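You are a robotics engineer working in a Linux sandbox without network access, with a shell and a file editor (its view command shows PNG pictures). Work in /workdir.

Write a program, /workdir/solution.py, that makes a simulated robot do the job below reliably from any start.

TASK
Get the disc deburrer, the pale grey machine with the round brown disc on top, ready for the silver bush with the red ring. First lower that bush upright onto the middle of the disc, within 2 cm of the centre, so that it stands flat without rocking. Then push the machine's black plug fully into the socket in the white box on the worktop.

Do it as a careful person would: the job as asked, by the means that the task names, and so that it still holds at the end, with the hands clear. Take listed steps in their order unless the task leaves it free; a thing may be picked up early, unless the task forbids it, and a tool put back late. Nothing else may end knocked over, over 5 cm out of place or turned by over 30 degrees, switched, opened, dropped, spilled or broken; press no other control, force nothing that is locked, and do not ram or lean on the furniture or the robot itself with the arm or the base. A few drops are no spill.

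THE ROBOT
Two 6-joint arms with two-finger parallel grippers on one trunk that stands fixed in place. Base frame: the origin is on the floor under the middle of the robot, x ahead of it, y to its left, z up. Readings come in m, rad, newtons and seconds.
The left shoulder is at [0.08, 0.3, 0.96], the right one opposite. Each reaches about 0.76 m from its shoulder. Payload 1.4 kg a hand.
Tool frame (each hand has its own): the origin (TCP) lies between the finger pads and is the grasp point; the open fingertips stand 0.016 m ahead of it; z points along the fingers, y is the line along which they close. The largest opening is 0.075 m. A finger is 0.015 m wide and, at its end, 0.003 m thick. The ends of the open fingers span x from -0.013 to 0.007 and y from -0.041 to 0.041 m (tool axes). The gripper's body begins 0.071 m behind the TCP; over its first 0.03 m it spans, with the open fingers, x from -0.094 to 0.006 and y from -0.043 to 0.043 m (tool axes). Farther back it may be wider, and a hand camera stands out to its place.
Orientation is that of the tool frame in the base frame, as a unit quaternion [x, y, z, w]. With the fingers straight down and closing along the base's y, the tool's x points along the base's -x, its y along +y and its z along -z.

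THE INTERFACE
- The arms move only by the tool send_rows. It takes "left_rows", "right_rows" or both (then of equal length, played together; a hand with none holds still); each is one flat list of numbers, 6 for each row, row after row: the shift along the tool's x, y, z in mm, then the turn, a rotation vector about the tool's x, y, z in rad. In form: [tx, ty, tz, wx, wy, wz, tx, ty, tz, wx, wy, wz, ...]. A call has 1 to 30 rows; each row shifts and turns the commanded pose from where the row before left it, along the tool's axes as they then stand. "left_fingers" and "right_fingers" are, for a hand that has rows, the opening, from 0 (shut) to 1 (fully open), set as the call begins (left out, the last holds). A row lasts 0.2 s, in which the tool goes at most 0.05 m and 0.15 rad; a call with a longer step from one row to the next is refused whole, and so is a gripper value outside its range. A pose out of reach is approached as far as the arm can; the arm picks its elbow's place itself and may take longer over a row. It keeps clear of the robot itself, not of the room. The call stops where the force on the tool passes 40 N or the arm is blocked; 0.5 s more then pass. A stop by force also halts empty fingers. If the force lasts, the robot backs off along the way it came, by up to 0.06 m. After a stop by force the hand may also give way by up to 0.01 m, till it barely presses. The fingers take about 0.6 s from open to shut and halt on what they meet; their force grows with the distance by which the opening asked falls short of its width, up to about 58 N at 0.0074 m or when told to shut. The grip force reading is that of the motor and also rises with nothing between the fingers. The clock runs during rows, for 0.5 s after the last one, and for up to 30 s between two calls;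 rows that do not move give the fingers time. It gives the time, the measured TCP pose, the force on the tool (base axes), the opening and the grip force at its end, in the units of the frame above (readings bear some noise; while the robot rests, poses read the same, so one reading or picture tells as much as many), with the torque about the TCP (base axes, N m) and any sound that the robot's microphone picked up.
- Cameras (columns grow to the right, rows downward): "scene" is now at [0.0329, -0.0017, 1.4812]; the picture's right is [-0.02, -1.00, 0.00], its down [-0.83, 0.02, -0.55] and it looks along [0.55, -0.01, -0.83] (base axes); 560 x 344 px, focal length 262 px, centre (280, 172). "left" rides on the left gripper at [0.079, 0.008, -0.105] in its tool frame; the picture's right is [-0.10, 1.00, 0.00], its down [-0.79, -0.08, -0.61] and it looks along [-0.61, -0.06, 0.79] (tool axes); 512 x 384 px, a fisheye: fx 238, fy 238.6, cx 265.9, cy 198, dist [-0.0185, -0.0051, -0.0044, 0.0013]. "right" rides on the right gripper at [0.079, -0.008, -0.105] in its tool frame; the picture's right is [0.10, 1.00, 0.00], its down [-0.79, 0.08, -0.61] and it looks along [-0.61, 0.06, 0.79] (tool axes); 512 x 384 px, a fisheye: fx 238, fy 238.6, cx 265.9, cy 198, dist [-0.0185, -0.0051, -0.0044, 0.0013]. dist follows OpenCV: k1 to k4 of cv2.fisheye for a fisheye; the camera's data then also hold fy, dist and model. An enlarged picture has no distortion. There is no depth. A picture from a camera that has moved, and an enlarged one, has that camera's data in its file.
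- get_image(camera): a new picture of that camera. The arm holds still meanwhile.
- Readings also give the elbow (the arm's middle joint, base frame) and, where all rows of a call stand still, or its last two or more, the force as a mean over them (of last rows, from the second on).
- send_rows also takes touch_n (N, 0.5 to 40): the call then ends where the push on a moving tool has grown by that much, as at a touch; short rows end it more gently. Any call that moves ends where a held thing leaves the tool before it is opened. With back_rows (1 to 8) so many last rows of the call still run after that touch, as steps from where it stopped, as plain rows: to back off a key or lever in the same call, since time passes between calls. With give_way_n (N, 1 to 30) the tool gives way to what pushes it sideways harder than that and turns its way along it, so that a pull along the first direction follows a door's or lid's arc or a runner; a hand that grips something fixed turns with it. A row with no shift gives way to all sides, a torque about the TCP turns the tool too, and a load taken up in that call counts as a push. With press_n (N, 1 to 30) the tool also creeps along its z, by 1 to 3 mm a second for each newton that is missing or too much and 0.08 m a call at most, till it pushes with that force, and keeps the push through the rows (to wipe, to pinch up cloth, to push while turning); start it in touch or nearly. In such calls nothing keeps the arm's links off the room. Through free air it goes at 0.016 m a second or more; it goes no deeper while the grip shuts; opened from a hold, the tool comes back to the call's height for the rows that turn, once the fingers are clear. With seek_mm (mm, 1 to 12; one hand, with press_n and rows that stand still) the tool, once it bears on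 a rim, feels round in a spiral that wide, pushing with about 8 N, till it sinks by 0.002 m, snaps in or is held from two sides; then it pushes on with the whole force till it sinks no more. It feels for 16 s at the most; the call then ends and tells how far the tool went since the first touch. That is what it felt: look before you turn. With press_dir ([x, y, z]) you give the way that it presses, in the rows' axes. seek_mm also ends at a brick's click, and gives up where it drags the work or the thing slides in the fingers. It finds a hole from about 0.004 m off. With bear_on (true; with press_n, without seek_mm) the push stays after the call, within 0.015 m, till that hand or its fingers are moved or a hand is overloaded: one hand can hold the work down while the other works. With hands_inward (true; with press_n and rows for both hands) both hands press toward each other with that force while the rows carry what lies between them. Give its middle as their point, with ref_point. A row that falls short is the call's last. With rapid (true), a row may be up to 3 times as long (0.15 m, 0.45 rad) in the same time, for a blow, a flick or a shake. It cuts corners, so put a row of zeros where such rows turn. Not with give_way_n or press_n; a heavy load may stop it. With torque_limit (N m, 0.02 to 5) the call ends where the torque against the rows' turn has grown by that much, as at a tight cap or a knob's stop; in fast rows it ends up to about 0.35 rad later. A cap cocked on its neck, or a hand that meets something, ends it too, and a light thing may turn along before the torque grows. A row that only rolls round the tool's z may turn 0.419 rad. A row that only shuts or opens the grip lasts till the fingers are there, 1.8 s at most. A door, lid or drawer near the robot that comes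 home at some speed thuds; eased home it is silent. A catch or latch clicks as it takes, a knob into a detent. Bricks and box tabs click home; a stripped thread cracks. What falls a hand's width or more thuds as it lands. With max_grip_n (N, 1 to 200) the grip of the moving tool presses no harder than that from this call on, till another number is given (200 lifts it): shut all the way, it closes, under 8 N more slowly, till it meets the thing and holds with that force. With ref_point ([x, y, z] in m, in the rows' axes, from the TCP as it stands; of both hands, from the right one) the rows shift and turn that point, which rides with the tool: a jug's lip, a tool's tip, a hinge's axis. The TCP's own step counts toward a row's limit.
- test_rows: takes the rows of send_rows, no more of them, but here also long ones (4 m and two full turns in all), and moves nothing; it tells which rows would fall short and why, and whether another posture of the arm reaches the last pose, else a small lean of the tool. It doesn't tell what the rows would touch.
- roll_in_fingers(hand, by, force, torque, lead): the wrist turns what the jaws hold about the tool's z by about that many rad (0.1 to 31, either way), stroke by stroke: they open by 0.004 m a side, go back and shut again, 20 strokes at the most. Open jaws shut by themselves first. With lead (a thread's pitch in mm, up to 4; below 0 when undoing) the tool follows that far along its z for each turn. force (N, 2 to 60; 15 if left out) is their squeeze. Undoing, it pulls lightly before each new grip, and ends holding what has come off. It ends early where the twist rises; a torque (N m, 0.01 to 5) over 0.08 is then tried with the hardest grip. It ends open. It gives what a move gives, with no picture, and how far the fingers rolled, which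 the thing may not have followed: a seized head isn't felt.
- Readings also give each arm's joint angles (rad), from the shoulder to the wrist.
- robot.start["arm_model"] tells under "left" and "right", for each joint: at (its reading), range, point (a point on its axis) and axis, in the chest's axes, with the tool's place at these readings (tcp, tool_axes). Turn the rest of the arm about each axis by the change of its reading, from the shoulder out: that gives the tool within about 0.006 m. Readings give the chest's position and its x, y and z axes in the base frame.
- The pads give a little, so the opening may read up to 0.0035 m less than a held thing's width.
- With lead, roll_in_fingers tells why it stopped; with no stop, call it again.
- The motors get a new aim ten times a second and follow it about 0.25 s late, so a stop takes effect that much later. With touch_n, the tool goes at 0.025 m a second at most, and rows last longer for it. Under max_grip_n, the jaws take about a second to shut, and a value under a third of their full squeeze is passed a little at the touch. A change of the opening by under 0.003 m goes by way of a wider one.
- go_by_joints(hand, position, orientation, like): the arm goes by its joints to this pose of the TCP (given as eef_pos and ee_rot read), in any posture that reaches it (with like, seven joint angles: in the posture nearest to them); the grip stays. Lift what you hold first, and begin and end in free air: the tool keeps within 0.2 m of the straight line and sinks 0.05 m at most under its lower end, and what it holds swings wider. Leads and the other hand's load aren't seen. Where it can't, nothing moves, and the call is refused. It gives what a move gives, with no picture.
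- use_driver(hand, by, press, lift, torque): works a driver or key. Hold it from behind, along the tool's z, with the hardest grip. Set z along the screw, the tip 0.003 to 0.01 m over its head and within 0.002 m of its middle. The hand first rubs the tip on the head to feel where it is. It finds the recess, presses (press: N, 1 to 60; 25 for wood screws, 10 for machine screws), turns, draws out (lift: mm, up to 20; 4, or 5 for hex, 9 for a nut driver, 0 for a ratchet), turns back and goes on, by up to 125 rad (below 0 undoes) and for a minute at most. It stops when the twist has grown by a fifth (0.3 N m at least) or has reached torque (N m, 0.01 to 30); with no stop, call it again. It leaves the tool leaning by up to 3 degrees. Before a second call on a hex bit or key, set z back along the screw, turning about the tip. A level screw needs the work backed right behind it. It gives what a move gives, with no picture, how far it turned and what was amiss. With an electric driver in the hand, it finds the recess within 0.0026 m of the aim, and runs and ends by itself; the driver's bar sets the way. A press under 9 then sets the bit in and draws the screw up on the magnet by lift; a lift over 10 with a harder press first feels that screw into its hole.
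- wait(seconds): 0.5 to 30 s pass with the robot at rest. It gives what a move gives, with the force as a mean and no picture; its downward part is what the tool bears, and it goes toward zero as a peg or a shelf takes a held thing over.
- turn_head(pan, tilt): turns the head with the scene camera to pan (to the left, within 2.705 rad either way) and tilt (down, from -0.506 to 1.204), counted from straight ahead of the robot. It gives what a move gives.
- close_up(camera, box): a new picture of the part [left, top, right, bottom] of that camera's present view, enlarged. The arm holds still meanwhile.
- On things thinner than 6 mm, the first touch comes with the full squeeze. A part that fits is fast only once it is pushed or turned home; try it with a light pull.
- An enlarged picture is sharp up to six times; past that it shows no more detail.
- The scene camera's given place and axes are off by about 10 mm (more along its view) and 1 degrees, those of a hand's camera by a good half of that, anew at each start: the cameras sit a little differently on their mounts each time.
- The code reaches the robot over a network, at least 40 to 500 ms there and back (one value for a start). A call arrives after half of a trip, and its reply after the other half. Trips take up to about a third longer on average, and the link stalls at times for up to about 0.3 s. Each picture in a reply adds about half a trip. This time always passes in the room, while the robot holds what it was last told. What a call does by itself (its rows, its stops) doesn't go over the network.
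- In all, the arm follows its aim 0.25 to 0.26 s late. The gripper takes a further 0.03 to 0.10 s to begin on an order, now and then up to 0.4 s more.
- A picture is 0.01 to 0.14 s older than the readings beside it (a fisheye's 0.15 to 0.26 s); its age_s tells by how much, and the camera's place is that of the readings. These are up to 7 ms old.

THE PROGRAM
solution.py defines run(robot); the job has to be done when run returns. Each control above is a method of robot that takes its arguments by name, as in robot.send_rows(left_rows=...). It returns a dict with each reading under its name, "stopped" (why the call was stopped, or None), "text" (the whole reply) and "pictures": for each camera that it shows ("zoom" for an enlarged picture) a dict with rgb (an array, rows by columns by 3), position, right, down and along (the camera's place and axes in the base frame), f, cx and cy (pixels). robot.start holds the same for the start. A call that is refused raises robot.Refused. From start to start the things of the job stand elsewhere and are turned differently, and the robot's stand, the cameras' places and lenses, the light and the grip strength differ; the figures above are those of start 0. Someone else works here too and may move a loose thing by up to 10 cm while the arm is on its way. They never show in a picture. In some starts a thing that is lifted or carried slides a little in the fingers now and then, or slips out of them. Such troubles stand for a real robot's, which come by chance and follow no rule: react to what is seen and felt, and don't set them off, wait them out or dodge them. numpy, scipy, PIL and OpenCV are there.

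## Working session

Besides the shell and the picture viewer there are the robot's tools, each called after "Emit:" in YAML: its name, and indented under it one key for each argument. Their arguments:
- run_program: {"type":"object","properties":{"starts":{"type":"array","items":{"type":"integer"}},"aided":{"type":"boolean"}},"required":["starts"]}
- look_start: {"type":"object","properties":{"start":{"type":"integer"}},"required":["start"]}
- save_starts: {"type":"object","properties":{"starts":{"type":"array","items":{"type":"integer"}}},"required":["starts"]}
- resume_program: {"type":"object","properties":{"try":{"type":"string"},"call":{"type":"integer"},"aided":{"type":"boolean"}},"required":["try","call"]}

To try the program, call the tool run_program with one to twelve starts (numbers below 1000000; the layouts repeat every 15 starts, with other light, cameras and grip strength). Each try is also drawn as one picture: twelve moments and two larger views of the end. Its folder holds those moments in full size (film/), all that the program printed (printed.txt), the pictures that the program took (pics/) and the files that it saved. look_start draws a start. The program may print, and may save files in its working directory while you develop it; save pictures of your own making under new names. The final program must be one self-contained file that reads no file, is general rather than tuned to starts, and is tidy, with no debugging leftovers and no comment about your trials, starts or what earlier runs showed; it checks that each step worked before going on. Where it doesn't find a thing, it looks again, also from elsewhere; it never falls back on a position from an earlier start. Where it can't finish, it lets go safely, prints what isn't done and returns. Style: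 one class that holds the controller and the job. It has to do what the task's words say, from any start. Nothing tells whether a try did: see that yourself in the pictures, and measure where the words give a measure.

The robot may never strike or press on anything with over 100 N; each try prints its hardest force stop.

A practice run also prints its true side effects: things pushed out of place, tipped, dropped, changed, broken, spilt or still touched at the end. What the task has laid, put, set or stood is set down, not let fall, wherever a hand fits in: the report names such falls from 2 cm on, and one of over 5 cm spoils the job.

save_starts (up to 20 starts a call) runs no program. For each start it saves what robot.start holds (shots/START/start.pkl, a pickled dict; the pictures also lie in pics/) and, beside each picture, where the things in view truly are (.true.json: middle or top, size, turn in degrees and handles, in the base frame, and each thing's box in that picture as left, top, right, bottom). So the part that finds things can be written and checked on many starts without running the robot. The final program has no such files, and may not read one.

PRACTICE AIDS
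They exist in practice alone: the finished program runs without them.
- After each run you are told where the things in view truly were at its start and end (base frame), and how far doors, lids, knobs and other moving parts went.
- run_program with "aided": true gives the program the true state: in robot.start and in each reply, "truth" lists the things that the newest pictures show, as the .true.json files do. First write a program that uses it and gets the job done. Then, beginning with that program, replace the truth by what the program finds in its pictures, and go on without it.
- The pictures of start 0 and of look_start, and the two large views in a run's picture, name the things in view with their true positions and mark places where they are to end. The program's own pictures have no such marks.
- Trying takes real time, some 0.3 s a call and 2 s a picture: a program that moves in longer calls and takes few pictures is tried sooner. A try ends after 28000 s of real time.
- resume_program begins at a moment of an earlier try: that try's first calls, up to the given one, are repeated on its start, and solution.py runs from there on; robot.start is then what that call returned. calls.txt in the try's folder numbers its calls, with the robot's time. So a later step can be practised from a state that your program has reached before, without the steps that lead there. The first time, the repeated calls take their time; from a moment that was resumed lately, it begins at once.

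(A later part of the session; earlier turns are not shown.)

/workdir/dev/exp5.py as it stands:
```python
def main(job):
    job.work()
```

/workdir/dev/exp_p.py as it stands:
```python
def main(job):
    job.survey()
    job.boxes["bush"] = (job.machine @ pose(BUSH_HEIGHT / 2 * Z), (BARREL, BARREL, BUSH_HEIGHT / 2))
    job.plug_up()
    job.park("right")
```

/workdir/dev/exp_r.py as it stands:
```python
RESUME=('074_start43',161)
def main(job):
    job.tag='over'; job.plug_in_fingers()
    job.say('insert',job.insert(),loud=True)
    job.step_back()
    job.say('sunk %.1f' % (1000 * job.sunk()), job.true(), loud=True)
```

View /workdir/dev/t.png

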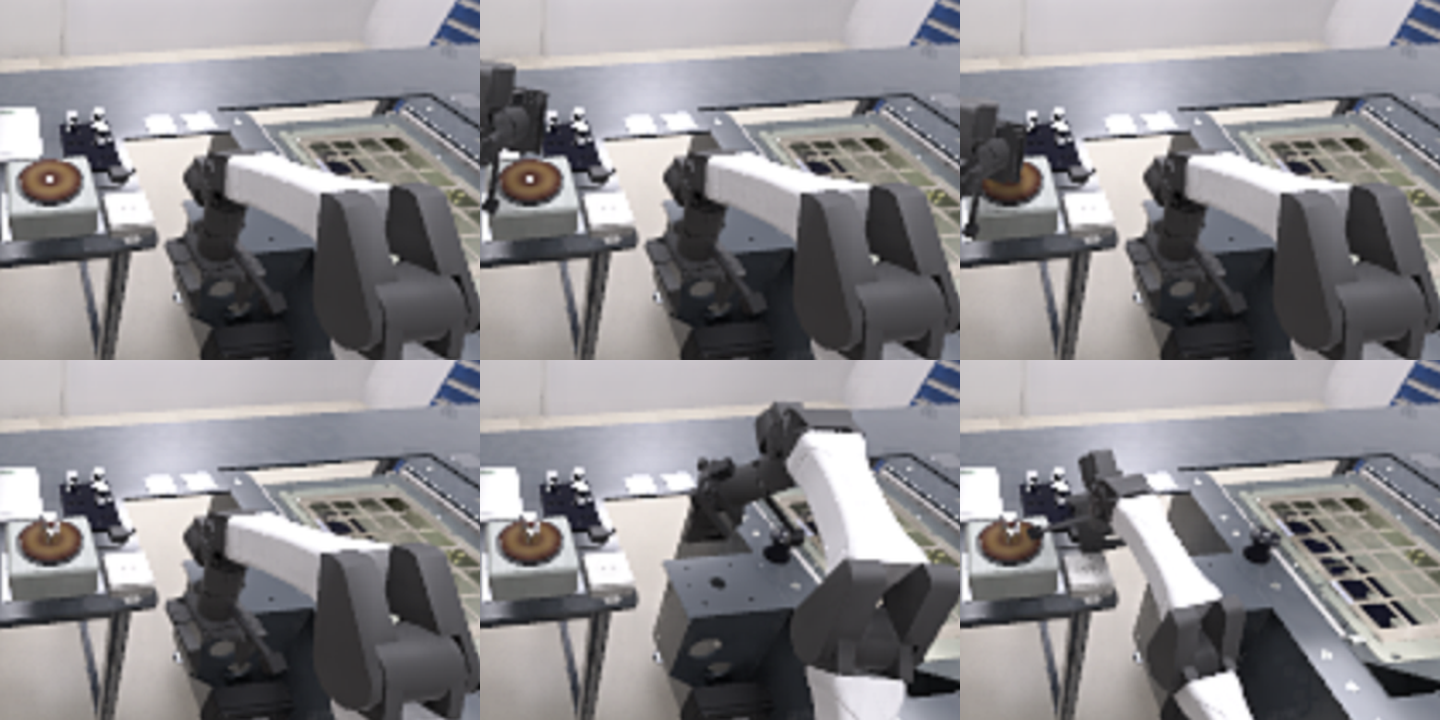

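```bash
cd /workdir/dev; ls; wc -l p*.py devtail.py mk.sh exp5.py exp_p.py exp_r.py; cat mk.sh; cat p1*.py
```

```text
all.png
base.py
bench.py
bench2.pkl
bench2.py
bench_out.pkl
benchh.pkl
benchh.py
data.py
devtail.py
dv.py
ed.py
exp1.py
exp10.py
exp11.py
exp12.py
exp13.py
exp14.py
exp15.py
exp16.py
exp17.py
exp18.py
exp2.py
exp3.py
exp4.py
exp5.py
exp6.py
exp7.py
exp8.py
exp9.py
exp_p.py
exp_r.py
fixed.py
fr.py
fr2.py
geo.py
ident.py
kin.py
ld.py
lp.py
mk.sh
mv.py
old
ov.py
p1.py
p2.py
p3.py
p4.py
p5.py
p6.py
pinch.py
prof.py
reach.py
show.py
sm.sh
t.png
t0.py
t2.png
t_all.py
t_b.py
t_bush.py
t_c.py
t_col.py
t_cord.py
t_dbg.py
t_fl.py
t_fuse.py
t_g.py
t_gen.py
t_h.py
t_h2.py
t_ik.py
t_k.py
t_k2.py
t_lay.py
t_lf.py
t_ly.py
t_m.py
t_mach.py
t_mem.py
t_model.py
t_mv.py
t_or.py
t_pb.py
t_plan.py
t_plan2.py
t_plug.py
t_plug2.py
t_plug3.py
t_prof.py
t_q.py
t_reach.py
t_reach_b.py
t_seam.py
t_site.py
t_sock.py
t_sock2.py
t_sock3.py
t_stick.py
t_tip.py
t_top.py
t_tri.py
t_v.py
t_x.py
tile.py
vis.py
z0.png
  276 p1.py
  284 p2.py
  174 p3.py
  273 p4.py
  172 p5.py
  346 p6.py
   63 pinch.py
    3 prof.py
  102 devtail.py
    3 mk.sh
    2 exp5.py
    5 exp_p.py
    6 exp_r.py
 1709 total
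#!/bin/bash
# usage: mk.sh < "def main(job)" : dev build
cd /workdir/dev; cat p1.py p2.py p3.py p4.py $(ls p5.py p6.py 2>/dev/null) devtail.py - > /workdir/solution.py; python3 -m py_compile /workdir/solution.py
"""Stand the red-ringed bush on the deburrer's disc, then push the deburrer's plug into its socket."""
import itertools

import cv2
import numpy as np
from numpy.linalg import inv, norm
from scipy.linalg import block_diag
from scipy.spatial import ConvexHull
from scipy.spatial.transform import Rotation

X, Y, Z = np.eye(3)
DARK, BRIGHT, EITHER, LINE, RED = 1, -1, 0, 2, 3    # what an outline's inside is like; LINE is a thin dark line
NOTHING = dict(pose=None, score=0.0, shown=0.0, merits=0.0)


# ---------------------------------------------------------------- geometry (poses are 4 x 4; all of it broadcasts)

def unit(v):
    return v / (norm(v, axis=-1, keepdims=True) + 1e-12)


def turn(vector):
    return Rotation.from_rotvec(np.reshape(vector, (-1, 3))).as_matrix().reshape(np.shape(vector)[:-1] + (3, 3))


def about(axis, degrees):
    return turn(np.multiply.outer(np.radians(degrees), axis))


def pose(place, R=np.eye(3)):
    P = np.zeros(np.broadcast_shapes(np.shape(place)[:-1], R.shape[:-2]) + (4, 4))
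    P[..., :3, :3], P[..., :3, 3], P[..., 3, 3] = R, place, 1
    return P


def at(P):
    return P[..., :3, 3]


def axes(P):
    return P[..., :3, :3]


def apply(P, points):
    return points @ axes(P).swapaxes(-1, -2) + (at(P) if np.ndim(points) == 1 else at(P)[..., None, :])


def moved(P, shift, angle=np.zeros(3)):
    """P shifted, and turned about its own origin, both in base axes."""
    return pose(at(P) + shift, turn(angle) @ axes(P))


def placed(places, poses):
    """Each of these poses shifted by each place."""
    return (np.float32(pose(places, np.zeros((3, 3))) * (np.arange(4) < 3)[:, None])[:, None] + np.float32(poses)).reshape(-1, 4, 4)


def twist(A, B):
    """The shift and the turn that take pose A to pose B."""
    R = axes(B) @ axes(A).swapaxes(-1, -2)
    angle = Rotation.from_matrix(R.reshape(-1, 3, 3)).as_rotvec().reshape(R.shape[:-1])
    return np.concatenate([at(B) - at(A), angle], -1)


def heading(direction):
    return np.degrees(np.arctan2(direction[..., 1], direction[..., 0]))


def grid(*ranges):
    return np.stack(np.meshgrid(*ranges, indexing="ij"), -1).reshape(-1, len(ranges))


def cuboid(P, half):
    """The planes round a box: a point p is inside where planes @ (p, 1) < 0."""
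    normals = np.vstack([axes(P).T, -axes(P).T])
    return np.c_[normals, -normals @ at(P) - np.tile(half, 2)]


def shades(planes, eye, points, margin=0.0):
    """Whether the solid inside these planes lies between the eye and the points."""
    eye = eye[..., None, :] + 0 * points[..., :1, :]
    start, way = [np.moveaxis(v, -1, 0).astype(np.float32, order="C")
                  for v in (margin - eye @ planes[:, :3].T - planes[:, 3], (points - eye) @ planes[:, :3].T)]
    share = start / (way + 1e-12)
    return (share * (way < 0)).max(0, initial=0) < np.where(way < 0, 1, share).min(0, initial=1)


def in_parts(function, items, size=2000):
    """function(items), worked out piece by piece to spare memory."""
    return np.concatenate([function(part) for part in np.array_split(items, len(items) // size + 1)])


def spread(shift, degrees):
    """Standard deviations of a pose."""
    return np.r_[np.broadcast_to(shift, 3), np.radians(np.broadcast_to(degrees, 3))]


# ---------------------------------------------------------------- pictures

def camera(picture):
    rgb = cv2.GaussianBlur(picture["rgb"].astype(np.float32), (0, 0), 0.9)
    R = Rotation.from_matrix(np.array([picture[k] for k in ("right", "down", "along")]).T).as_matrix()
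    return dict(pose=pose(picture["position"], R), f=picture["f"], centre=np.array([picture["cx"], picture["cy"]]),
                size=np.array(rgb.shape[1::-1]), rgb=rgb, grey=rgb.mean(2) + 12, screens=[], doubt=np.zeros((3, 3)),
                red=(rgb[..., 0] - rgb[..., 1:].max(2)) / (rgb[..., 0] + 25))


def project(cam, points):
    d = (points - at(cam["pose"])) @ axes(cam["pose"])
    return cam["centre"] + cam["f"] * d[..., :2] / np.maximum(d[..., 2:], 1e-3)


def ray(cam, uv):
    d = (uv - cam["centre"]) / cam["f"]
    return unit(np.concatenate([d, np.ones_like(d[..., :1])], -1)) @ axes(cam["pose"]).T


def on_level(cam, uv, z):
    d = ray(cam, uv)
    return at(cam["pose"]) + d * (z - cam["pose"][2, 3]) / d[..., 2:]


def scale(cam, point):
    """Pixels to the metre at a point."""
    return cam["f"] / np.maximum((point - at(cam["pose"])) @ cam["pose"][:3, 2], 1e-3)


def sightline(cam, P):
    """The covariance of a place taken from one picture, which is unsure along the line of sight."""
    line = unit(at(P) - at(cam["pose"]))
    return 0.0008 ** 2 * np.eye(3) + 0.005 ** 2 * np.outer(line, line)


def within(cam, uv, margin=3):
    return ((uv > margin) & (uv < cam["size"] - 1 - margin)).all(-1)


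def sample(image, uv):
    spots = np.resize(uv.astype(np.float32), (uv.size // 1024 + 1, 512, 2))
    values = cv2.remap(image, spots, None, cv2.INTER_LINEAR, borderMode=cv2.BORDER_REPLICATE)
    return values.reshape((-1,) + image.shape[2:])[:uv.size // 2].reshape(uv.shape[:-1] + image.shape[2:])


# ---------------------------------------------------------------- outlines
# An outline has one row for each point: place, tangent, outward direction, kind and weight, in the thing's frame.

def outline(points, tangent, outward, kind, weight=1.0):
    parts = [np.broadcast_to(v, points.shape) for v in (points, tangent, outward)]
    return np.concatenate(parts + [np.broadcast_to(v, points.shape[:-1])[..., None] for v in (kind, weight)], -1)


def joined(*parts):
    lead = np.broadcast_shapes(*[p.shape[:-2] for p in parts])
    return np.concatenate([np.broadcast_to(p, lead + p.shape[-2:]) for p in parts], -2)


def circle(centre, radius, n, kind, axis=Z):
    out = about(axis, np.arange(n) * 360 / n) @ X
    return outline(centre + radius * out, np.cross(axis, out), out, kind)


def rod(eye, start, end, radius, n, kind):
    """The two flanks of a cylinder."""
    along = unit(end - start)
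    side = unit(np.cross(along, start - eye))[..., None, :]
    return joined(*[outline(np.linspace(start, end, n) + radius * out, along, out, kind) for out in (side, -side)])


def block(eye, centre, half, radius, n, kind):
    """The silhouette of a box with rounded edges."""
    inner, parts = np.array(half) - radius, []
    for k, sa, sb in itertools.product(range(3), (1, -1), (1, -1)):
        e, a, b = np.roll(np.eye(3), -k, 0) * [[1], [sa], [sb]]
        middle, count = centre + inner * (a + b), max(2, round(n * inner[k] / inner.max()))
        flanks = rod(eye, middle - inner * e, middle + inner * e, radius, count, kind)
        flanks = np.where((flanks[..., :1, 6:9] @ (a + b) > 0)[..., None], flanks[..., :count, :], flanks[..., count:, :])
        flanks[..., 10] = (flanks[..., 6:9] @ a >= 0) & (flanks[..., 6:9] @ b >= 0)
        parts.append(flanks)
    return joined(*parts)


def seen_as(cam, shape, P):
    """A thing's outline at pose P: points, pixels, pixel normals, their change with a shift, kinds and weights."""
    eye = at(cam["pose"])
    rows = shape(apply(inv(P), eye))
    points, R = apply(P, rows[..., :3]), axes(P).swapaxes(-1, -2)
    plane = np.cross(rows[..., 3:6] @ R, points - eye)
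    plane *= np.sign((plane * (rows[..., 6:9] @ R)).sum(-1, keepdims=True) + 1e-15)
    normal = plane @ cam["pose"][:3, :2]
    gain = plane / (norm(normal, axis=-1, keepdims=True) + 1e-12) * scale(cam, points)[..., None]
    uv = project(cam, points)
    shown = within(cam, uv)
    for screen in cam["screens"]:
        shown &= ~shades(screen, eye, points, 0.0015)
    weight = rows[..., 10] * norm(plane, axis=-1) / norm(points - eye, axis=-1)
    return points, uv, unit(normal), gain, rows[..., 9], weight * shown, weight


def nearest_edges(cam, uv, normal, kind, reach, width, weak=0.015):
    """For each point, the way along its normal to the best edge of its kind, and that edge's strength (0 to 1)."""
    s = np.arange(-2 * (reach + width + 1), 2 * (reach + width + 1) + 1) / 2
    spots = uv[:, None] + s[:, None] * normal[:, None]
    side = 1.5 * normal[:, None, ::-1] * (1, -1)
    grey, red = [sum(sample(cam[key], spots + k * side) for k in (-1, 0, 1)) / 3 for key in ("grey", "red")]
    level = np.where(kind[:, None] == RED, -red, grey / grey.mean(1, keepdims=True))
    slope = np.roll(level, -2, 1) - np.roll(level, 2, 1)
    left, right = np.roll(level, 2 * width, 1), np.roll(level, -2 * width, 1)
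    dip = 1.5 * (np.minimum(left, right) - level)
    r = np.select([kind[:, None] == LINE, kind[:, None] == EITHER], [dip, np.abs(slope)], np.sign(kind)[:, None] * slope)
    before, after = np.roll(r, 1, 1), np.roll(r, -1, 1)
    peak = (r >= before) & (r > after) & (r > weak) & (np.abs(s) <= reach)
    merit = peak * r / (np.abs(r) + 4 * weak) * np.exp(-(s / reach) ** 2)
    best = np.arange(len(uv)), merit.argmax(1)
    a, b, c = before[best], r[best], after[best]
    way = s[best[1]] + np.clip(0.25 * (a - c) / np.minimum(a - 2 * b + c, -1e-9), -0.25, 0.25)
    return way, peak[best] * b / (np.abs(b) + 2 * weak)


def fit(cams, shape, P, sigma, reach=0.005, prior=None, swell=0.00005, slack=0.001):
    """Draw an outline onto the edges in some pictures, from pose P on, held to the prior pose by the deviations sigma.
    In each picture, light and blur may swell the outline by about so much; slack scales how unsure the camera's place is."""
    holds = [block_diag(inv(sightline(cam, P) + cam["doubt"]) / slack ** 2, swell ** -2) for cam in cams]
    hold = block_diag(np.diag(sigma ** -2.0) if sigma.ndim == 1 else inv(sigma @ sigma.T), *holds)
    prior, own = P if prior is None else prior, np.zeros((len(cams), 4))
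    for stage in np.linspace(0, 1, 7):
        rows, whole = [], 0
        for k, cam in enumerate(cams):
            pixels = scale(cam, at(P))
            span = int(np.ceil(max(1, reach * pixels / 2) ** (1 - stage) * 2))
            points, uv, normal, gain, kind, weight, unhidden = seen_as(cam, shape, moved(P, own[k, :3]))
            outer, use, whole = pixels * np.isin(kind, (EITHER, DARK))[:, None], weight > 0, whole + unhidden.sum()
            if use.sum() >= 8:
                J = np.hstack([gain, np.cross(points - at(P), gain), np.kron(np.eye(len(cams))[k], np.hstack([gain, outer]))])
                uv = uv + own[k, 3] * outer * normal
                way, strength = nearest_edges(cam, uv[use], normal[use], kind[use], span, max(2, round(0.0007 * pixels)))
                rows.append(np.c_[way, strength, weight[use], np.tile([k, span, pixels], (len(way), 1)), J[use]])
        if not rows:
            return NOTHING
        (way, strength, weight, view, span, pixels), J = np.vstack(rows)[:, :6].T, np.vstack(rows)[:, 6:]
        x = np.zeros(len(hold))
        for width in np.geomspace(span, np.maximum(0.8, span / 5), 6):
            w = weight * strength / (1 + ((way - J @ x) / width) ** 2) ** 2 / np.maximum(1, span / 3) ** 2 / 2
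            info = J.T @ (w[:, None] * J)
            x = np.linalg.solve(info + hold, J.T @ (w * way) + hold @ np.r_[twist(P, prior), -own.ravel()])
        P, own = moved(P, x[:3], x[3:6]), own + x[6:].reshape(-1, 4)
    met = strength * np.exp(-((way - J @ x) / np.maximum(1.5, 0.0005 * pixels)) ** 2)
    return dict(pose=P, score=np.average(met, weights=weight), shown=weight.sum() / whole, info=info[:6, :6],
                merits=np.bincount(view.astype(int), (met - 0.35) * weight, len(cams)), unsure=inv(info + hold)[:3, :3],
                shifts=own[:, :3], strain=own.ravel() @ hold[6:, 6:] @ own.ravel())


def merit(found):
    return np.sum(found["merits"])


def likeliest(cam, shape, poses, count, blur=0.0009, boost=1):
    """Of many poses, some unlike ones whose outlines run best along the picture's edges."""
    pixels = np.median(scale(cam, at(poses)))
    soft = cv2.GaussianBlur(np.log(cam["grey"]), (0, 0), blur * pixels)
    slopes = np.dstack(np.gradient(soft)[::-1]) * blur * pixels

    def score(part):
        _, uv, normal, _, kind, weight, _ = seen_as(cam, shape, part)
        slope = sample(slopes, uv)
        size = norm(slope, axis=-1)
        cosine = (slope * normal).sum(-1) / (size + 1e-9)
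        met = np.where((np.abs(kind) == 1) & (kind * cosine < 0), 0, cosine ** 8) * size / (size + 0.04)
        return ((met - 0.1) * weight).sum(-1)

    left, chosen = poses[np.argsort(-in_parts(score, poses, 1000) * boost)[:2000]], []
    while len(left) and len(chosen) < count:
        chosen.append(left[0])
        away = twist(left[0], left)
        along = away[:, :3] @ unit(at(left[0]) - at(cam["pose"]))
        left = left[norm(away / spread(0.0035, 18), axis=1) ** 2 - 0.9 * (along / 0.0035) ** 2 > 1]
    return chosen
```

```bash
cd /workdir/dev; cat p3*.py
```

```text
# ---------------------------------------------------------------- the arm and the hand

JOINTS = [0, 1, 3, 4, 5, 6]                         # the readings that are real joints
STIFFNESS = np.array([80, 80, 80, 10, 10, 10.0])    # N m / rad
ELBOW_STEP = 0.05                                   # a row's change of 1 / elbow angle; faster, the arm trails its readings
GIVE = 0.0004                                       # m / N: how far the arm bends without the readings showing it
FULL = 0.075                                        # the widest opening

# Kinds of grip on the plug: the hand's turn from the cord's heading, its roll, and what speaks against that kind.
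# They lie on the flanks, on the ends beside the sleeve, over the upright edges, and over the long edges.
GRIPS = [(swivel + back, roll, drawback) for back in (0, 180) for swivel, roll, drawback in (
    (0, 0, 0), (90, 0, 0), (35, 0, 1.5), (-35, 0, 1.5), (41, 0, 1.1), (-41, 0, 1.1), (48, 0, 0.9), (-48, 0, 0.9),
    (53, 0, 1.2), (-53, 0, 1.2), (0, 32, 1.5), (0, -32, 1.5))]


def hand_pose(place, azimuth, lean, roll=0):
    """Fingers leaning forward from straight down, toward the azimuth; without roll they close level (degrees)."""
    return pose(place, about(Z, azimuth) @ about(X, roll) @ about(-Y, lean) @ np.diag([-1.0, 1, -1]))


def raised(hand, way):
    """A hand's pose moved upward in the plane of its pads."""
    return moved(hand, way * unit(Z - hand[:3, 1] * hand[2, 1]))


def tilt(P):
    return np.degrees(np.arccos(np.clip(P[..., 2, 2], -1, 1)))


def levelled(P):
    """P set upright by the least turn."""
    axis = np.cross(P[..., :3, 2], Z)
    return moved(P, 0, unit(axis) * np.radians(tilt(P))[..., None])


def forward(arm, q):
    """The tool's pose and Jacobian at joint angles q."""
    P, points, lines = np.eye(4), [], []
    for k in range(6):
        points.append(apply(P, arm["point"][k]) + 0 * q[..., :3])
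        lines.append(axes(P) @ arm["axis"][k] + 0 * q[..., :3])
        R = turn((q[..., k, None] - arm["at"][k]) * arm["axis"][k])
        P = P @ pose(arm["point"][k] - R @ arm["point"][k], R)
    P, points, lines = P @ arm["tool"], np.stack(points, -2), np.stack(lines, -2)
    return P, np.concatenate([np.cross(lines, at(P)[..., None, :] - points), lines], -1).swapaxes(-1, -2)


def solve(arm, goals, margin):
    """Joint angles, a margin short of their limits, that bring the tool to these poses' places, turned most like them."""
    low, high = arm["range"].T + [[0, 0, 0.42, 0, 0, 0], [0] * 6] + np.outer([margin, -margin], [1, 1, 1, 1, 1, 0.3])
    q = arm["at"] + 0 * at(goals)[..., :1]
    for lever in np.geomspace(0.3, 0.015, 18):
        (P, J), over = forward(arm, q), np.clip(q, low, high) - q
        weight = np.r_[1, 1, 1, lever, lever, 2.5 * lever]
        miss, J = twist(P, goals) * weight, J * weight[:, None]
        stiffness = J.swapaxes(-1, -2) @ J + np.eye(6) * ((over != 0) + 0.01 * lever ** 2)[..., None]
        step = np.linalg.solve(stiffness, J.swapaxes(-1, -2) @ miss[..., None] + over[..., None])[..., 0]
        q = q + step / np.maximum(1, np.abs(step).max(-1, keepdims=True) / 0.4)
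    return q


def feasible(arm, goals, margin, point=np.zeros(3)):
    """These poses, turned about a point of the tool as far as the arm needs to reach them."""
    arm, goals = dict(arm, tool=arm["tool"] @ pose(point)), goals @ pose(point)
    nearest = forward(arm, solve(arm, goals, margin))[0]
    miss = at(goals) - at(nearest)
    return moved(nearest, miss * (norm(miss, axis=-1, keepdims=True) < 0.003)) @ pose(-point)


def stages(start, end, shift, angle, eased=False, least=0):
    """Poses on the straight way to the end, in steps of at most this shift and angle."""
    way = twist(start, end)
    count = int(max(norm(way[:3]) / shift, norm(way[3:]) / angle, least) * (1.5 if eased else 1)) + 1
    share = np.linspace(0, 1, count + 1)[1:, None]
    share = share ** 2 * (3 - 2 * share) if eased else share
    return list(moved(start, share * way[:3], share * way[3:]))


def hand_points(width):
    """Points on the fingers, the gripper's body and its camera, in the tool frame."""
    z, share, outer, side = grid(np.linspace(0.016, -0.06, 9), (0, 0.33, 0.67, 1), (0, 1), (1, -1)).T
    back = np.interp(z, (-0.045, -0.035, 0.016), (-0.093, -0.053, -0.005))
    fingers = np.stack([0.007 + share * (back - 0.007), side * outer * (0.008 - 0.31 * z), z], 1)
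    body = grid((-0.094, -0.044, 0.006), (-0.045, 0, 0.045), (-0.071, -0.1, -0.15))
    eye = grid((0.069, 0.095), (-0.021, 0, 0.021), (-0.099, -0.125))
    points = np.vstack([fingers, body, eye, grid((0.025, 0.047), (-0.012, 0.012), [-0.112])])
    return points + np.multiply.outer(width, np.outer(np.r_[side, np.zeros(len(points) - len(side))], Y / 2))


def hand_solids(P, width):
    """What a hand at this pose hides from a camera: two wedges and the gripper's body."""
    z, share, outer = grid((0.016, -0.05), (0, 1), (0, 1)).T
    finger = np.stack([0.007 - share * (0.012 + 1.08 * (0.016 - z)), width / 2 + outer * (0.008 - 0.31 * z), z], 1)
    wedges = [ConvexHull(apply(P, finger * [1, side, 1])).equations for side in (1, -1)]
    body = cuboid(P @ pose([-0.044, 0, -0.14]), (0.05, 0.055, 0.095))
    return [np.unique(planes.round(7), axis=0) for planes in wedges] + [body]


def on_pad(points):
    """How far points, given in the tool frame, lie inside the outline of the pads."""
    x, z = 0.007 - points[..., 0], 0.016 - points[..., 2]
    return np.minimum(np.minimum(x, z), (0.012 + 0.9 * z - x) / np.hypot(1, 0.9))


def closing(kind):
    """The line along which a kind of grip closes, in the plug's frame."""
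    return hand_pose(0 * Z, kind[0] - 90, 0, kind[1])[:3, 1]


def snag_cost(hands, kind, draped):
    """How near a finger comes to the sleeve or the cord at these poses of the hand, in the plug's frame. The cord may fold
    back on the side that the hand cannot see, or over the top (draped: to which side)."""
    sleeve = (STUB + np.outer((0, 0.006, 0.012), Y)[:, None] + 0.0053 * about(Y, np.arange(0, 360, 45)) @ X).reshape(-1, 3)
    cord = grid((-0.005, 0.014), (-0.025, -0.05), (-0.004, 0.006)) * [np.sin(np.radians(kind[0])), 1, 1]
    if draped:
        cord = np.vstack([grid((-0.004, 0.01), (-0.036, -0.022), (0.01, 0.02)), grid([0.024], (-0.02, -0.008), (0, 0.016)),
                          grid([0.04], [0.001], (-0.008, 0.008))]) * [draped, 1, 1]
    spared = np.vstack([sleeve, cord])
    spared = spared[np.abs(spared @ closing(kind)) > np.abs(closing(kind)) @ PLUG - 0.001]
    return 3 * np.exp(on_pad(apply(inv(hands), spared)).max(-1, initial=-1) / 0.002)


def pad_cost(hands, kind, draped):
    """What speaks against these poses of the hand, in the plug's frame, for a kind of grip: too little of the plug
    between the pads, fingers that reach far down, or a snag."""
    body, across = PLUG * grid(*[np.linspace(-1, 1, 7)] * 3), closing(kind)
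    cost = kind[2] + snag_cost(hands, kind, draped) + (apply(hands, np.array([0.007, 0, 0.016]))[..., 2] / 0.018 + 0.2) ** 2
    for side in (1, -1):
        inside = on_pad(apply(inv(hands), body[side * body @ across > np.abs(across) @ PLUG - 0.0005]))
        share = (1 / (1 + np.exp((0.002 - inside) / 0.001))).mean(-1)
        cost = cost + 3 * np.exp(-inside.max(-1) / 0.002) + 0.01 / (share + 0.02) ** 2
    return cost


def plug_grips(draped):
    """The hand's best poses in the plug's frame for each kind of grip and each lean, the kinds' numbers and the costs."""
    lean, depth, ahead = np.meshgrid(np.arange(-60, 101, 5), np.arange(-0.01, 0.015, 0.004), np.arange(-0.03, 0.021, 0.002), indexing="ij")
    grips = []
    for k, (swivel, roll, drawback) in enumerate(GRIPS):
        level = about(Z, swivel - 90) @ about(X, roll)
        hands = hand_pose((ahead[..., None] * X - depth[..., None] * Z) @ level.T, swivel - 90, lean, roll) @ pose([-0.007, 0, -0.016])
        cost = pad_cost(hands, GRIPS[k], draped) + 1e-3 * ahead
        best = (cost == cost.min(-1, keepdims=True)) & (cost < np.minimum(5, cost.min((1, 2), keepdims=True) + 0.6))
        grips.append((hands[best], np.full(best.sum(), k), cost[best]))
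    return [np.concatenate(part) for part in zip(*grips)]


def breadth(held):
    """The opening that just takes in a plug at this pose in the tool frame."""
    return 2 * (np.abs(held[..., 1, :3]) @ PLUG + np.abs(held[..., 1, 3]))


def clearance(poses, width, boxes):
    """The least signed distance between these boxes and the hand, at each pose."""
    shape = np.broadcast_shapes(poses.shape[:-2], np.shape(width))
    poses, width = np.broadcast_to(poses, shape + (4, 4)).reshape(-1, 4, 4), np.broadcast_to(width, shape).ravel()

    def gaps(part):
        columns, least = apply(poses[part], hand_points(width[part])).reshape(-1, 3).T.astype(np.float32, order="C"), np.inf
        for P, half in boxes:
            d = np.abs(np.float32(axes(P).T) @ (columns - np.float32(at(P))[:, None])) - np.float32(half)[:, None]
            least = np.minimum(least, np.sqrt((np.maximum(d, 0) ** 2).sum(0)) + np.minimum(d.max(0), 0))
        return least.reshape(len(part), -1).min(1)

    return in_parts(gaps, np.arange(len(poses)), 500).reshape(shape)


def arm_model(start, hand):
    model, chest = start["arm_model"][hand], pose(start["chest position"], np.transpose(start["chest axes"]))
    part = {key: np.array(model[key], float)[JOINTS] for key in ("at", "range", "point", "axis")}
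    tool = pose(model["tcp"], Rotation.from_matrix(np.transpose(model["tool_axes"])).as_matrix())
    return dict(part, point=apply(chest, part["point"]), axis=unit(part["axis"] @ axes(chest).T), tool=chest @ tool)
```

```bash
cd /workdir/dev; cat p4*.py
```

```text
class Job:
    """Moves both arms and does the job. Places are given in the frame that the head's camera sees."""

    def __init__(self, robot):
        self.robot, self.now = robot, dict(robot.start)
        self.wide = robot.start["pictures"]["scene"]
        hands = ("left", "right")
        self.arm = {hand: arm_model(robot.start, hand) for hand in hands}
        self.aim = {hand: self.read(hand) for hand in hands}        # the commanded pose
        self.home = dict(self.aim)
        self.fisheye = {hand: robot.start["pictures"][hand] for hand in hands}
        self.mount = {hand: inv(self.read(hand)) @ camera(self.fisheye[hand])["pose"] for hand in hands}
        self.lens_shift = {hand: np.zeros(3) for hand in hands}     # where its camera truly sits on the hand
        self.fault = {hand: np.zeros(9) for hand in hands}          # errors of six joints and of the frame's origin
        self.doubt = {hand: np.diag(np.r_[np.radians([1, 1, 1.5, 3.5, 3, 2.5]), [0.015] * 3] ** 2) for hand in hands}
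        self.force = dict.fromkeys(hands, 0.0)                      # upward, N
        self.boxes, self.white, self.unrest = {}, {}, 0
        self.plug, self.draped, self.snapped, self.detour = np.eye(4), 0, False, 3

    # ------------------------------------------------------------ moving

    def read(self, hand):
        return pose(self.now[hand + "_eef_pos"], Rotation.from_quat(self.now[hand + "_ee_rot"]).as_matrix())

    def joints(self, hand):
        return np.array(self.now[hand + "_joint angles"])[JOINTS]

    def width(self, hand):
        return self.now[hand + "_gripper_width"]

    def effect(self, hand, q):
        """How the nine errors shift and turn the tool."""
        return np.hstack([forward(self.arm[hand], q)[1], np.eye(6, 3)])

    def where(self, hand):
        """The tool's pose, corrected by what its camera has seen."""
        off = self.effect(hand, self.joints(hand)) @ self.fault[hand]
        return moved(self.read(hand), off[:3], off[3:])

    def send(self, hand, aims, opening=None, **options):
        """Play one row to each of these commanded poses. Tells whether all were played."""
        if opening is not None:
            options[hand + "_fingers"] = float(np.clip(opening / FULL, 0, 1))
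        for first in range(0, len(aims), 30):
            part, before = np.array(aims[first:first + 30]), self.joints(hand)
            steps = twist(np.eye(4), inv(np.concatenate([[self.aim[hand]], part[:-1]])) @ part)
            reply = self.robot.send_rows(**{hand + "_rows": (steps * spread(1000, np.degrees(1))).ravel().tolist()}, **options)
            self.now.update(reply)
            self.snapped |= "snap" in str(reply.get("heard"))
            self.unrest = min(2, 0.6 + 4 * abs(1 / self.joints(hand)[2] - 1 / before[2]))
            self.doubt[hand] += np.diag(np.r_[0.03 * (self.joints(hand) - before), 0, 0, 0] ** 2)
            if reply["stopped"]:
                self.aim[hand], self.force[hand] = self.read(hand), 0.0
                return False
            self.aim[hand] = part[-1]
        return True

    def glide(self, hand, aims, speed=0.15, **options):
        """Take the command through these poses on straight lines, easing in and out, and rest."""
        path, rows = [self.aim[hand]], [self.aim[hand]]
        for aim in aims:
            path += stages(path[-1], aim, 0.2 * speed, min(0.13, 1.2 * speed), True)
        swings = np.abs(np.diff(1 / solve(self.arm[hand], np.array(path), 0.03)[:, 2])) / ELBOW_STEP
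        for aim, swing in zip(feasible(self.arm[hand], np.array(path[1:]), 0.03), swings):
            rows += stages(rows[-1], aim, 0.048, 0.145, least=swing)
        return self.send(hand, rows[1:] + rows[-1:] * int(min(6, 1 + swings.sum() / 3)), **options)

    def aim_for(self, hand, goal):
        """The command under which the tool truly stands at the goal and exerts the force that is set."""
        q = solve(self.arm[hand], goal, 0)
        off = self.effect(hand, q) @ self.fault[hand]
        return self.loaded(hand, moved(goal, -off[:3], -off[3:]), q, self.force[hand] * Z)

    def loaded(self, hand, aim, q, force):
        """A command with the lead that the soft joints, at angles q, need for this force."""
        P, J = forward(self.arm[hand], q)
        lead = twist(P, forward(self.arm[hand], q + J[:3].T @ force / STIFFNESS)[0])
        return moved(aim, lead[:3], lead[3:])

    def exert(self, hand, force, **options):
        """Make the tool bear a weight where it is, or with a negative force, press down."""
        change, self.force[hand] = force - self.force[hand], force
        return self.glide(hand, [self.loaded(hand, self.aim[hand], self.joints(hand), change * Z)], **options)

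    def set_down(self, hand):
        """Let the soft joints give their load over to what is just beneath, then stop pressing."""
        for _ in range(12):
            self.exert(hand, self.force[hand] - 0.8, speed=0.03)
            if self.aim[hand][2, 3] < self.read(hand)[2, 3] - 0.005:
                break
        self.force[hand] = 0.0
        self.glide(hand, [self.read(hand)], 0.05)

    def ease(self, hand):
        """Go from pressing hard to pressing lightly, without lifting what was pressed."""
        here, self.force[hand] = moved(self.where(hand), -GIVE * (self.force[hand] + 4) * Z), -4.0
        self.go(hand, here, speed=0.06)

    def go(self, hand, *goals, **options):
        """Go to these poses. Near full stretch the joints' friction reads as a great force: such a stop is not final."""
        for goal in goals:
            for tries in range(4):
                if self.glide(hand, [self.aim_for(hand, goal)], **options):
                    break
                if tries == 3 or self.joints(hand)[2] > 0.7:
                    return False
        return True

    def settle(self, hand, goal, within=0.0015, tries=6, point=np.zeros(3), lead=0.028):
        """Lead the command beyond the goal, by so much at most, till the soft joints have brought a point of the tool there.
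        A tool that presses down keeps its height. Gives the distance that is left."""
        for done in range(tries + 1):
            miss = twist(self.where(hand) @ pose(point), goal @ pose(point))
            left = norm(miss[:3])
            miss[:3] *= (1.5, 1.5, 0) if self.force[hand] < 0 else (1, 1, 0.75 if miss[2] < 0 else 1)
            aim = moved(self.aim[hand] @ pose(point), miss[:3], miss[3:]) @ pose(-point)
            arrived = norm(miss[:3] / within) < 1 and norm(miss[3:]) < 0.02
            if arrived or done == tries or norm(at(aim) - at(self.aim_for(hand, goal))) > lead:
                return left
            self.glide(hand, [aim], 0.05)

    def fingers(self, hand, opening, **options):
        self.send(hand, [self.aim[hand]] * 4, opening, **options)
        return self.width(hand)

    def reachable(self, hand, goals, point=np.zeros(3), margin=0.1):
        """These poses, turned about a point of the tool as far as the arm needs."""
        arm, shift = dict(self.arm[hand], at=self.arm[hand]["at"] - self.fault[hand][:6]), self.fault[hand][6:]
        return moved(feasible(arm, moved(goals, -shift), margin, point), shift)

    def crowding(self, poses, opening):
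        """How near the hand comes to the things at these poses; 1 is a touch."""
        gap = clearance(poses, opening, self.boxes.values())
        return np.exp(-gap / 0.005) + (np.minimum(gap, 0) / 0.0025) ** 2

    def strain(self, hand, poses, opening, rise=0.03):
        """How near these poses, and those a little higher, come to the arm's limits and to the things; 1 is too near."""
        both = np.stack([poses, moved(poses, rise * Z)])
        short = norm(twist(both, self.reachable(hand, both, margin=0.3)), axis=-1).max(0)
        return (short / 0.1) ** 2 + 1.5 * self.crowding(poses, opening)

    # ------------------------------------------------------------ looking

    def surface(self, centre, span, step):
        """Points on whatever is uppermost, within span of a centre."""
        offsets = np.arange(-span, span + step / 2, step)
        points = grid(centre[0] + offsets, centre[1] + offsets, [self.table])
        for P, half in (box for name, box in self.boxes.items() if name != "bin"):
            over = (np.abs(apply(inv(P), points)[:, :2]) < half[:2]).all(1)
            points[over, 2] = np.maximum(points[over, 2], P[2, 3] + half[2])
        return points

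    def screens(self, *names):
        return [cuboid(*self.boxes[name]) for name in names if name in self.boxes]

    def close_up(self, name, low, high, size):
        low, high = np.clip(low, 0, size - 20), np.clip(high, 20, size)
        box = [int(v) for v in np.r_[low, np.maximum(high, low + 20)]]
        return camera(self.robot.close_up(camera=name, box=box)["pictures"]["zoom"])

    def head_view(self, point, span):
        """An enlarged picture from the head, span metres wide round a point."""
        cam = camera(self.wide)
        half = span / 2 * scale(cam, point) * cam["size"] / cam["size"][0]
        return self.close_up("scene", project(cam, point) - half, project(cam, point) + half, cam["size"])

    def face(self, pan, down):
        self.now.update(self.robot.turn_head(pan=float(pan), tilt=float(down)))
        self.wide = self.robot.get_image(camera="scene")["pictures"]["scene"]

    def hand_view(self, hand, points, margin=0.012):
        """An enlarged picture from a hand, once it has come to rest, that takes in these points."""
        if self.unrest:
            self.now.update(self.robot.wait(seconds=float(self.unrest)))
            self.unrest = 0
        lens, shift = self.fisheye[hand], pose(self.lens_shift[hand])
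        seen = apply(inv(self.where(hand) @ shift @ self.mount[hand]), np.atleast_2d(points))
        angles = np.arccos(unit(seen)[:, 2:]) * unit(seen[:, :2])
        uv, pad = [lens["cx"], lens["cy"]] + lens["f"] * angles, lens["f"] * margin / norm(seen, axis=1, keepdims=True)
        low, high = (uv - pad).min(0), (uv + pad).max(0)
        size = np.array(lens["rgb"].shape[1::-1])
        half = np.clip((high - low).max() / 2, 45, 160)
        middle = np.clip((low + high) / 2, half, size - half)
        cam = self.close_up(hand, middle - half, middle + half, size)
        cam["pose"] = self.where(hand) @ shift @ inv(self.read(hand)) @ cam["pose"]
        cam["screens"] = hand_solids(self.where(hand), self.width(hand))[:2]
        return cam

    def calibrate(self, hand, side):
        """Find where the camera sits on the hand, from the open fingertips against the light room."""
        self.glide(hand, [hand_pose(at(self.home[hand]) + [-0.025, 0, 0.095], 0, 15)])
        for lean, azimuth in ((70, 0), (75, 20), (75, -20), (65, 35)):
            self.go(hand, hand_pose([0.46, side * 0.28, self.table + 0.23], side * azimuth, lean), opening=FULL)
            tips = apply(self.where(hand), grid([0.007], np.array([-1, 1]) * (self.width(hand) / 2 + 0.0015), [0.016]))
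            cam = self.hand_view(hand, tips, 0.025)
            spots = [find_fingertip(cam, tip, axes(self.where(hand)) @ [0.4, 0, 1]) for tip in tips]
            if all(spot is not None for spot in spots):
                across = np.array([np.eye(3) - np.outer(d, d) for d in ray(cam, np.array(spots))])
                eye = np.linalg.solve(across.sum(0), (across @ tips[..., None]).sum(0)[:, 0])
                if norm(across @ (tips - eye)[..., None], axis=1).max() < 0.0015 and norm(eye - at(cam["pose"])) < 0.03:
                    self.lens_shift[hand] = (eye - at(cam["pose"])) @ axes(self.where(hand))
                    return
        raise RuntimeError(f"the {hand} camera does not show the fingertips")

    def lever(self, hand, point):
        """How the nine errors shift and turn a point that rides with the tool."""
        H = self.effect(hand, self.joints(hand))
        H[:3] += np.cross(H[3:].T, point - at(self.where(hand))).T
        return H

    def bearings(self, hand, cam, finder, known, least):
        """Correct the hand's pose by a fixed thing whose pose is known; the greater the correction, the clearer it must show.
        Gives that thing's pose in the picture, or None."""
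        self.doubt[hand] += np.diag(np.r_[np.radians([0.1, 0.1, 0.1, 0.4, 0.3, 0.3]), [0.0015] * 3] ** 2)
        doubt, H = self.doubt[hand], self.lever(hand, at(known))
        sigma = np.sqrt(np.diag(H @ doubt @ H.T)) + spread(0.004, 1)
        found = finder(cam, known, sigma, min(0.08, 2.5 * sigma[:3].max() + 0.01))
        if found["shown"] < 0.25:
            return None
        noise = inv(found["info"] + np.diag(spread(0.1, 30) ** -2.0)) + np.diag(spread(0.0002, 0.3) ** 2)
        weight, miss = inv(H @ doubt @ H.T + noise), twist(found["pose"], known)
        if found["score"] < min(0.65, least + 0.015 * miss @ weight @ miss):
            return None
        self.fault[hand] += doubt @ H.T @ weight @ miss
        self.doubt[hand] = doubt - doubt @ H.T @ weight @ H @ doubt
        return found["pose"]

    def survey(self):
        """Find the machine, the socket and the bin from the head."""
        for pan, down in ((None, None), (0, 0.8), (0.6, 0.8), (-0.6, 0.8), (0, 0.45), (1.2, 0.8), (-1.2, 0.8)):
            if pan is not None:
                self.face(pan, down)
            for disc in find_discs(camera(self.wide)):
                way = disc - 0.05 * Z - self.wide["position"]
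                self.face(np.radians(heading(way)), np.arctan2(-way[2], norm(way[:2])))
                if self.survey_round(disc):
                    return
        raise RuntimeError("the deburrer and its socket are not to be seen")

    def survey_round(self, disc):
        whole = self.head_view(disc - 0.05 * Z, 0.8)
        socket = find_socket(whole, pose(disc - 0.057 * Z), spread((0.3, 0.3, 0.03), (1.5, 1.5, 30)), 0.3)
        if socket["score"] < 0.3:
            return False
        cam = self.head_view(at(socket["pose"]), 0.25)
        socket = find_socket(cam, socket["pose"], spread(0.02, (1.5, 1.5, 5)), 0.03)
        if socket["score"] < 0.55:
            return False
        self.socket, self.white["scene"] = levelled(socket["pose"]), plate_colour(cam, socket["pose"])
        self.table, R = self.socket[2, 3] - 0.039, axes(self.socket)
        cam = self.head_view(disc - 0.03 * Z, 0.4)
        disc = on_level(cam, project(cam, disc), self.table + 0.096)
        machine = find_machine(cam, pose(disc, R), spread((0.02, 0.02, 0.002), (1, 1, 3)), 0.03)
        if machine["score"] < 0.5:
            return False
        self.machine = levelled(machine["pose"])
        self.edge = find_edge(whole, self.socket @ pose(-0.039 * Z))
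        self.boxes = dict(table=(self.socket @ pose([0.3, self.edge + 0.4, -0.089]), (0.4, 0.4, 0.05)),
                          beyond=(self.socket @ pose([0.3, self.edge - 0.4, -0.089]), (0.4, 0.3, 0.05)),
                          socket=(self.socket @ pose(-0.0195 * Z), (0.042, 0.042, 0.0195)),
                          case=(self.machine @ pose(-0.0535 * Z), (0.08, 0.085, 0.0425)),
                          disc=(self.machine @ pose(-0.005 * Z), (0.06, 0.06, 0.005)))
        self.boxes.update(zip(["bin"], find_bin(whole, self.table, R)))
        return True

    def park(self, hand):
        """Take a hand back over the things, to beside its place at the start."""
        here = self.where(hand)
        side = np.sign(self.home[hand][1, 3])
        clear = hand_pose([0.42, side * 0.3, self.table + 0.22], 0, 50)
        self.go(hand, moved(here, max(0, self.table + 0.2 - here[2, 3]) * Z - 0.04 * unit(here[:3, 2] * [1, 1, 0])), clear)
```

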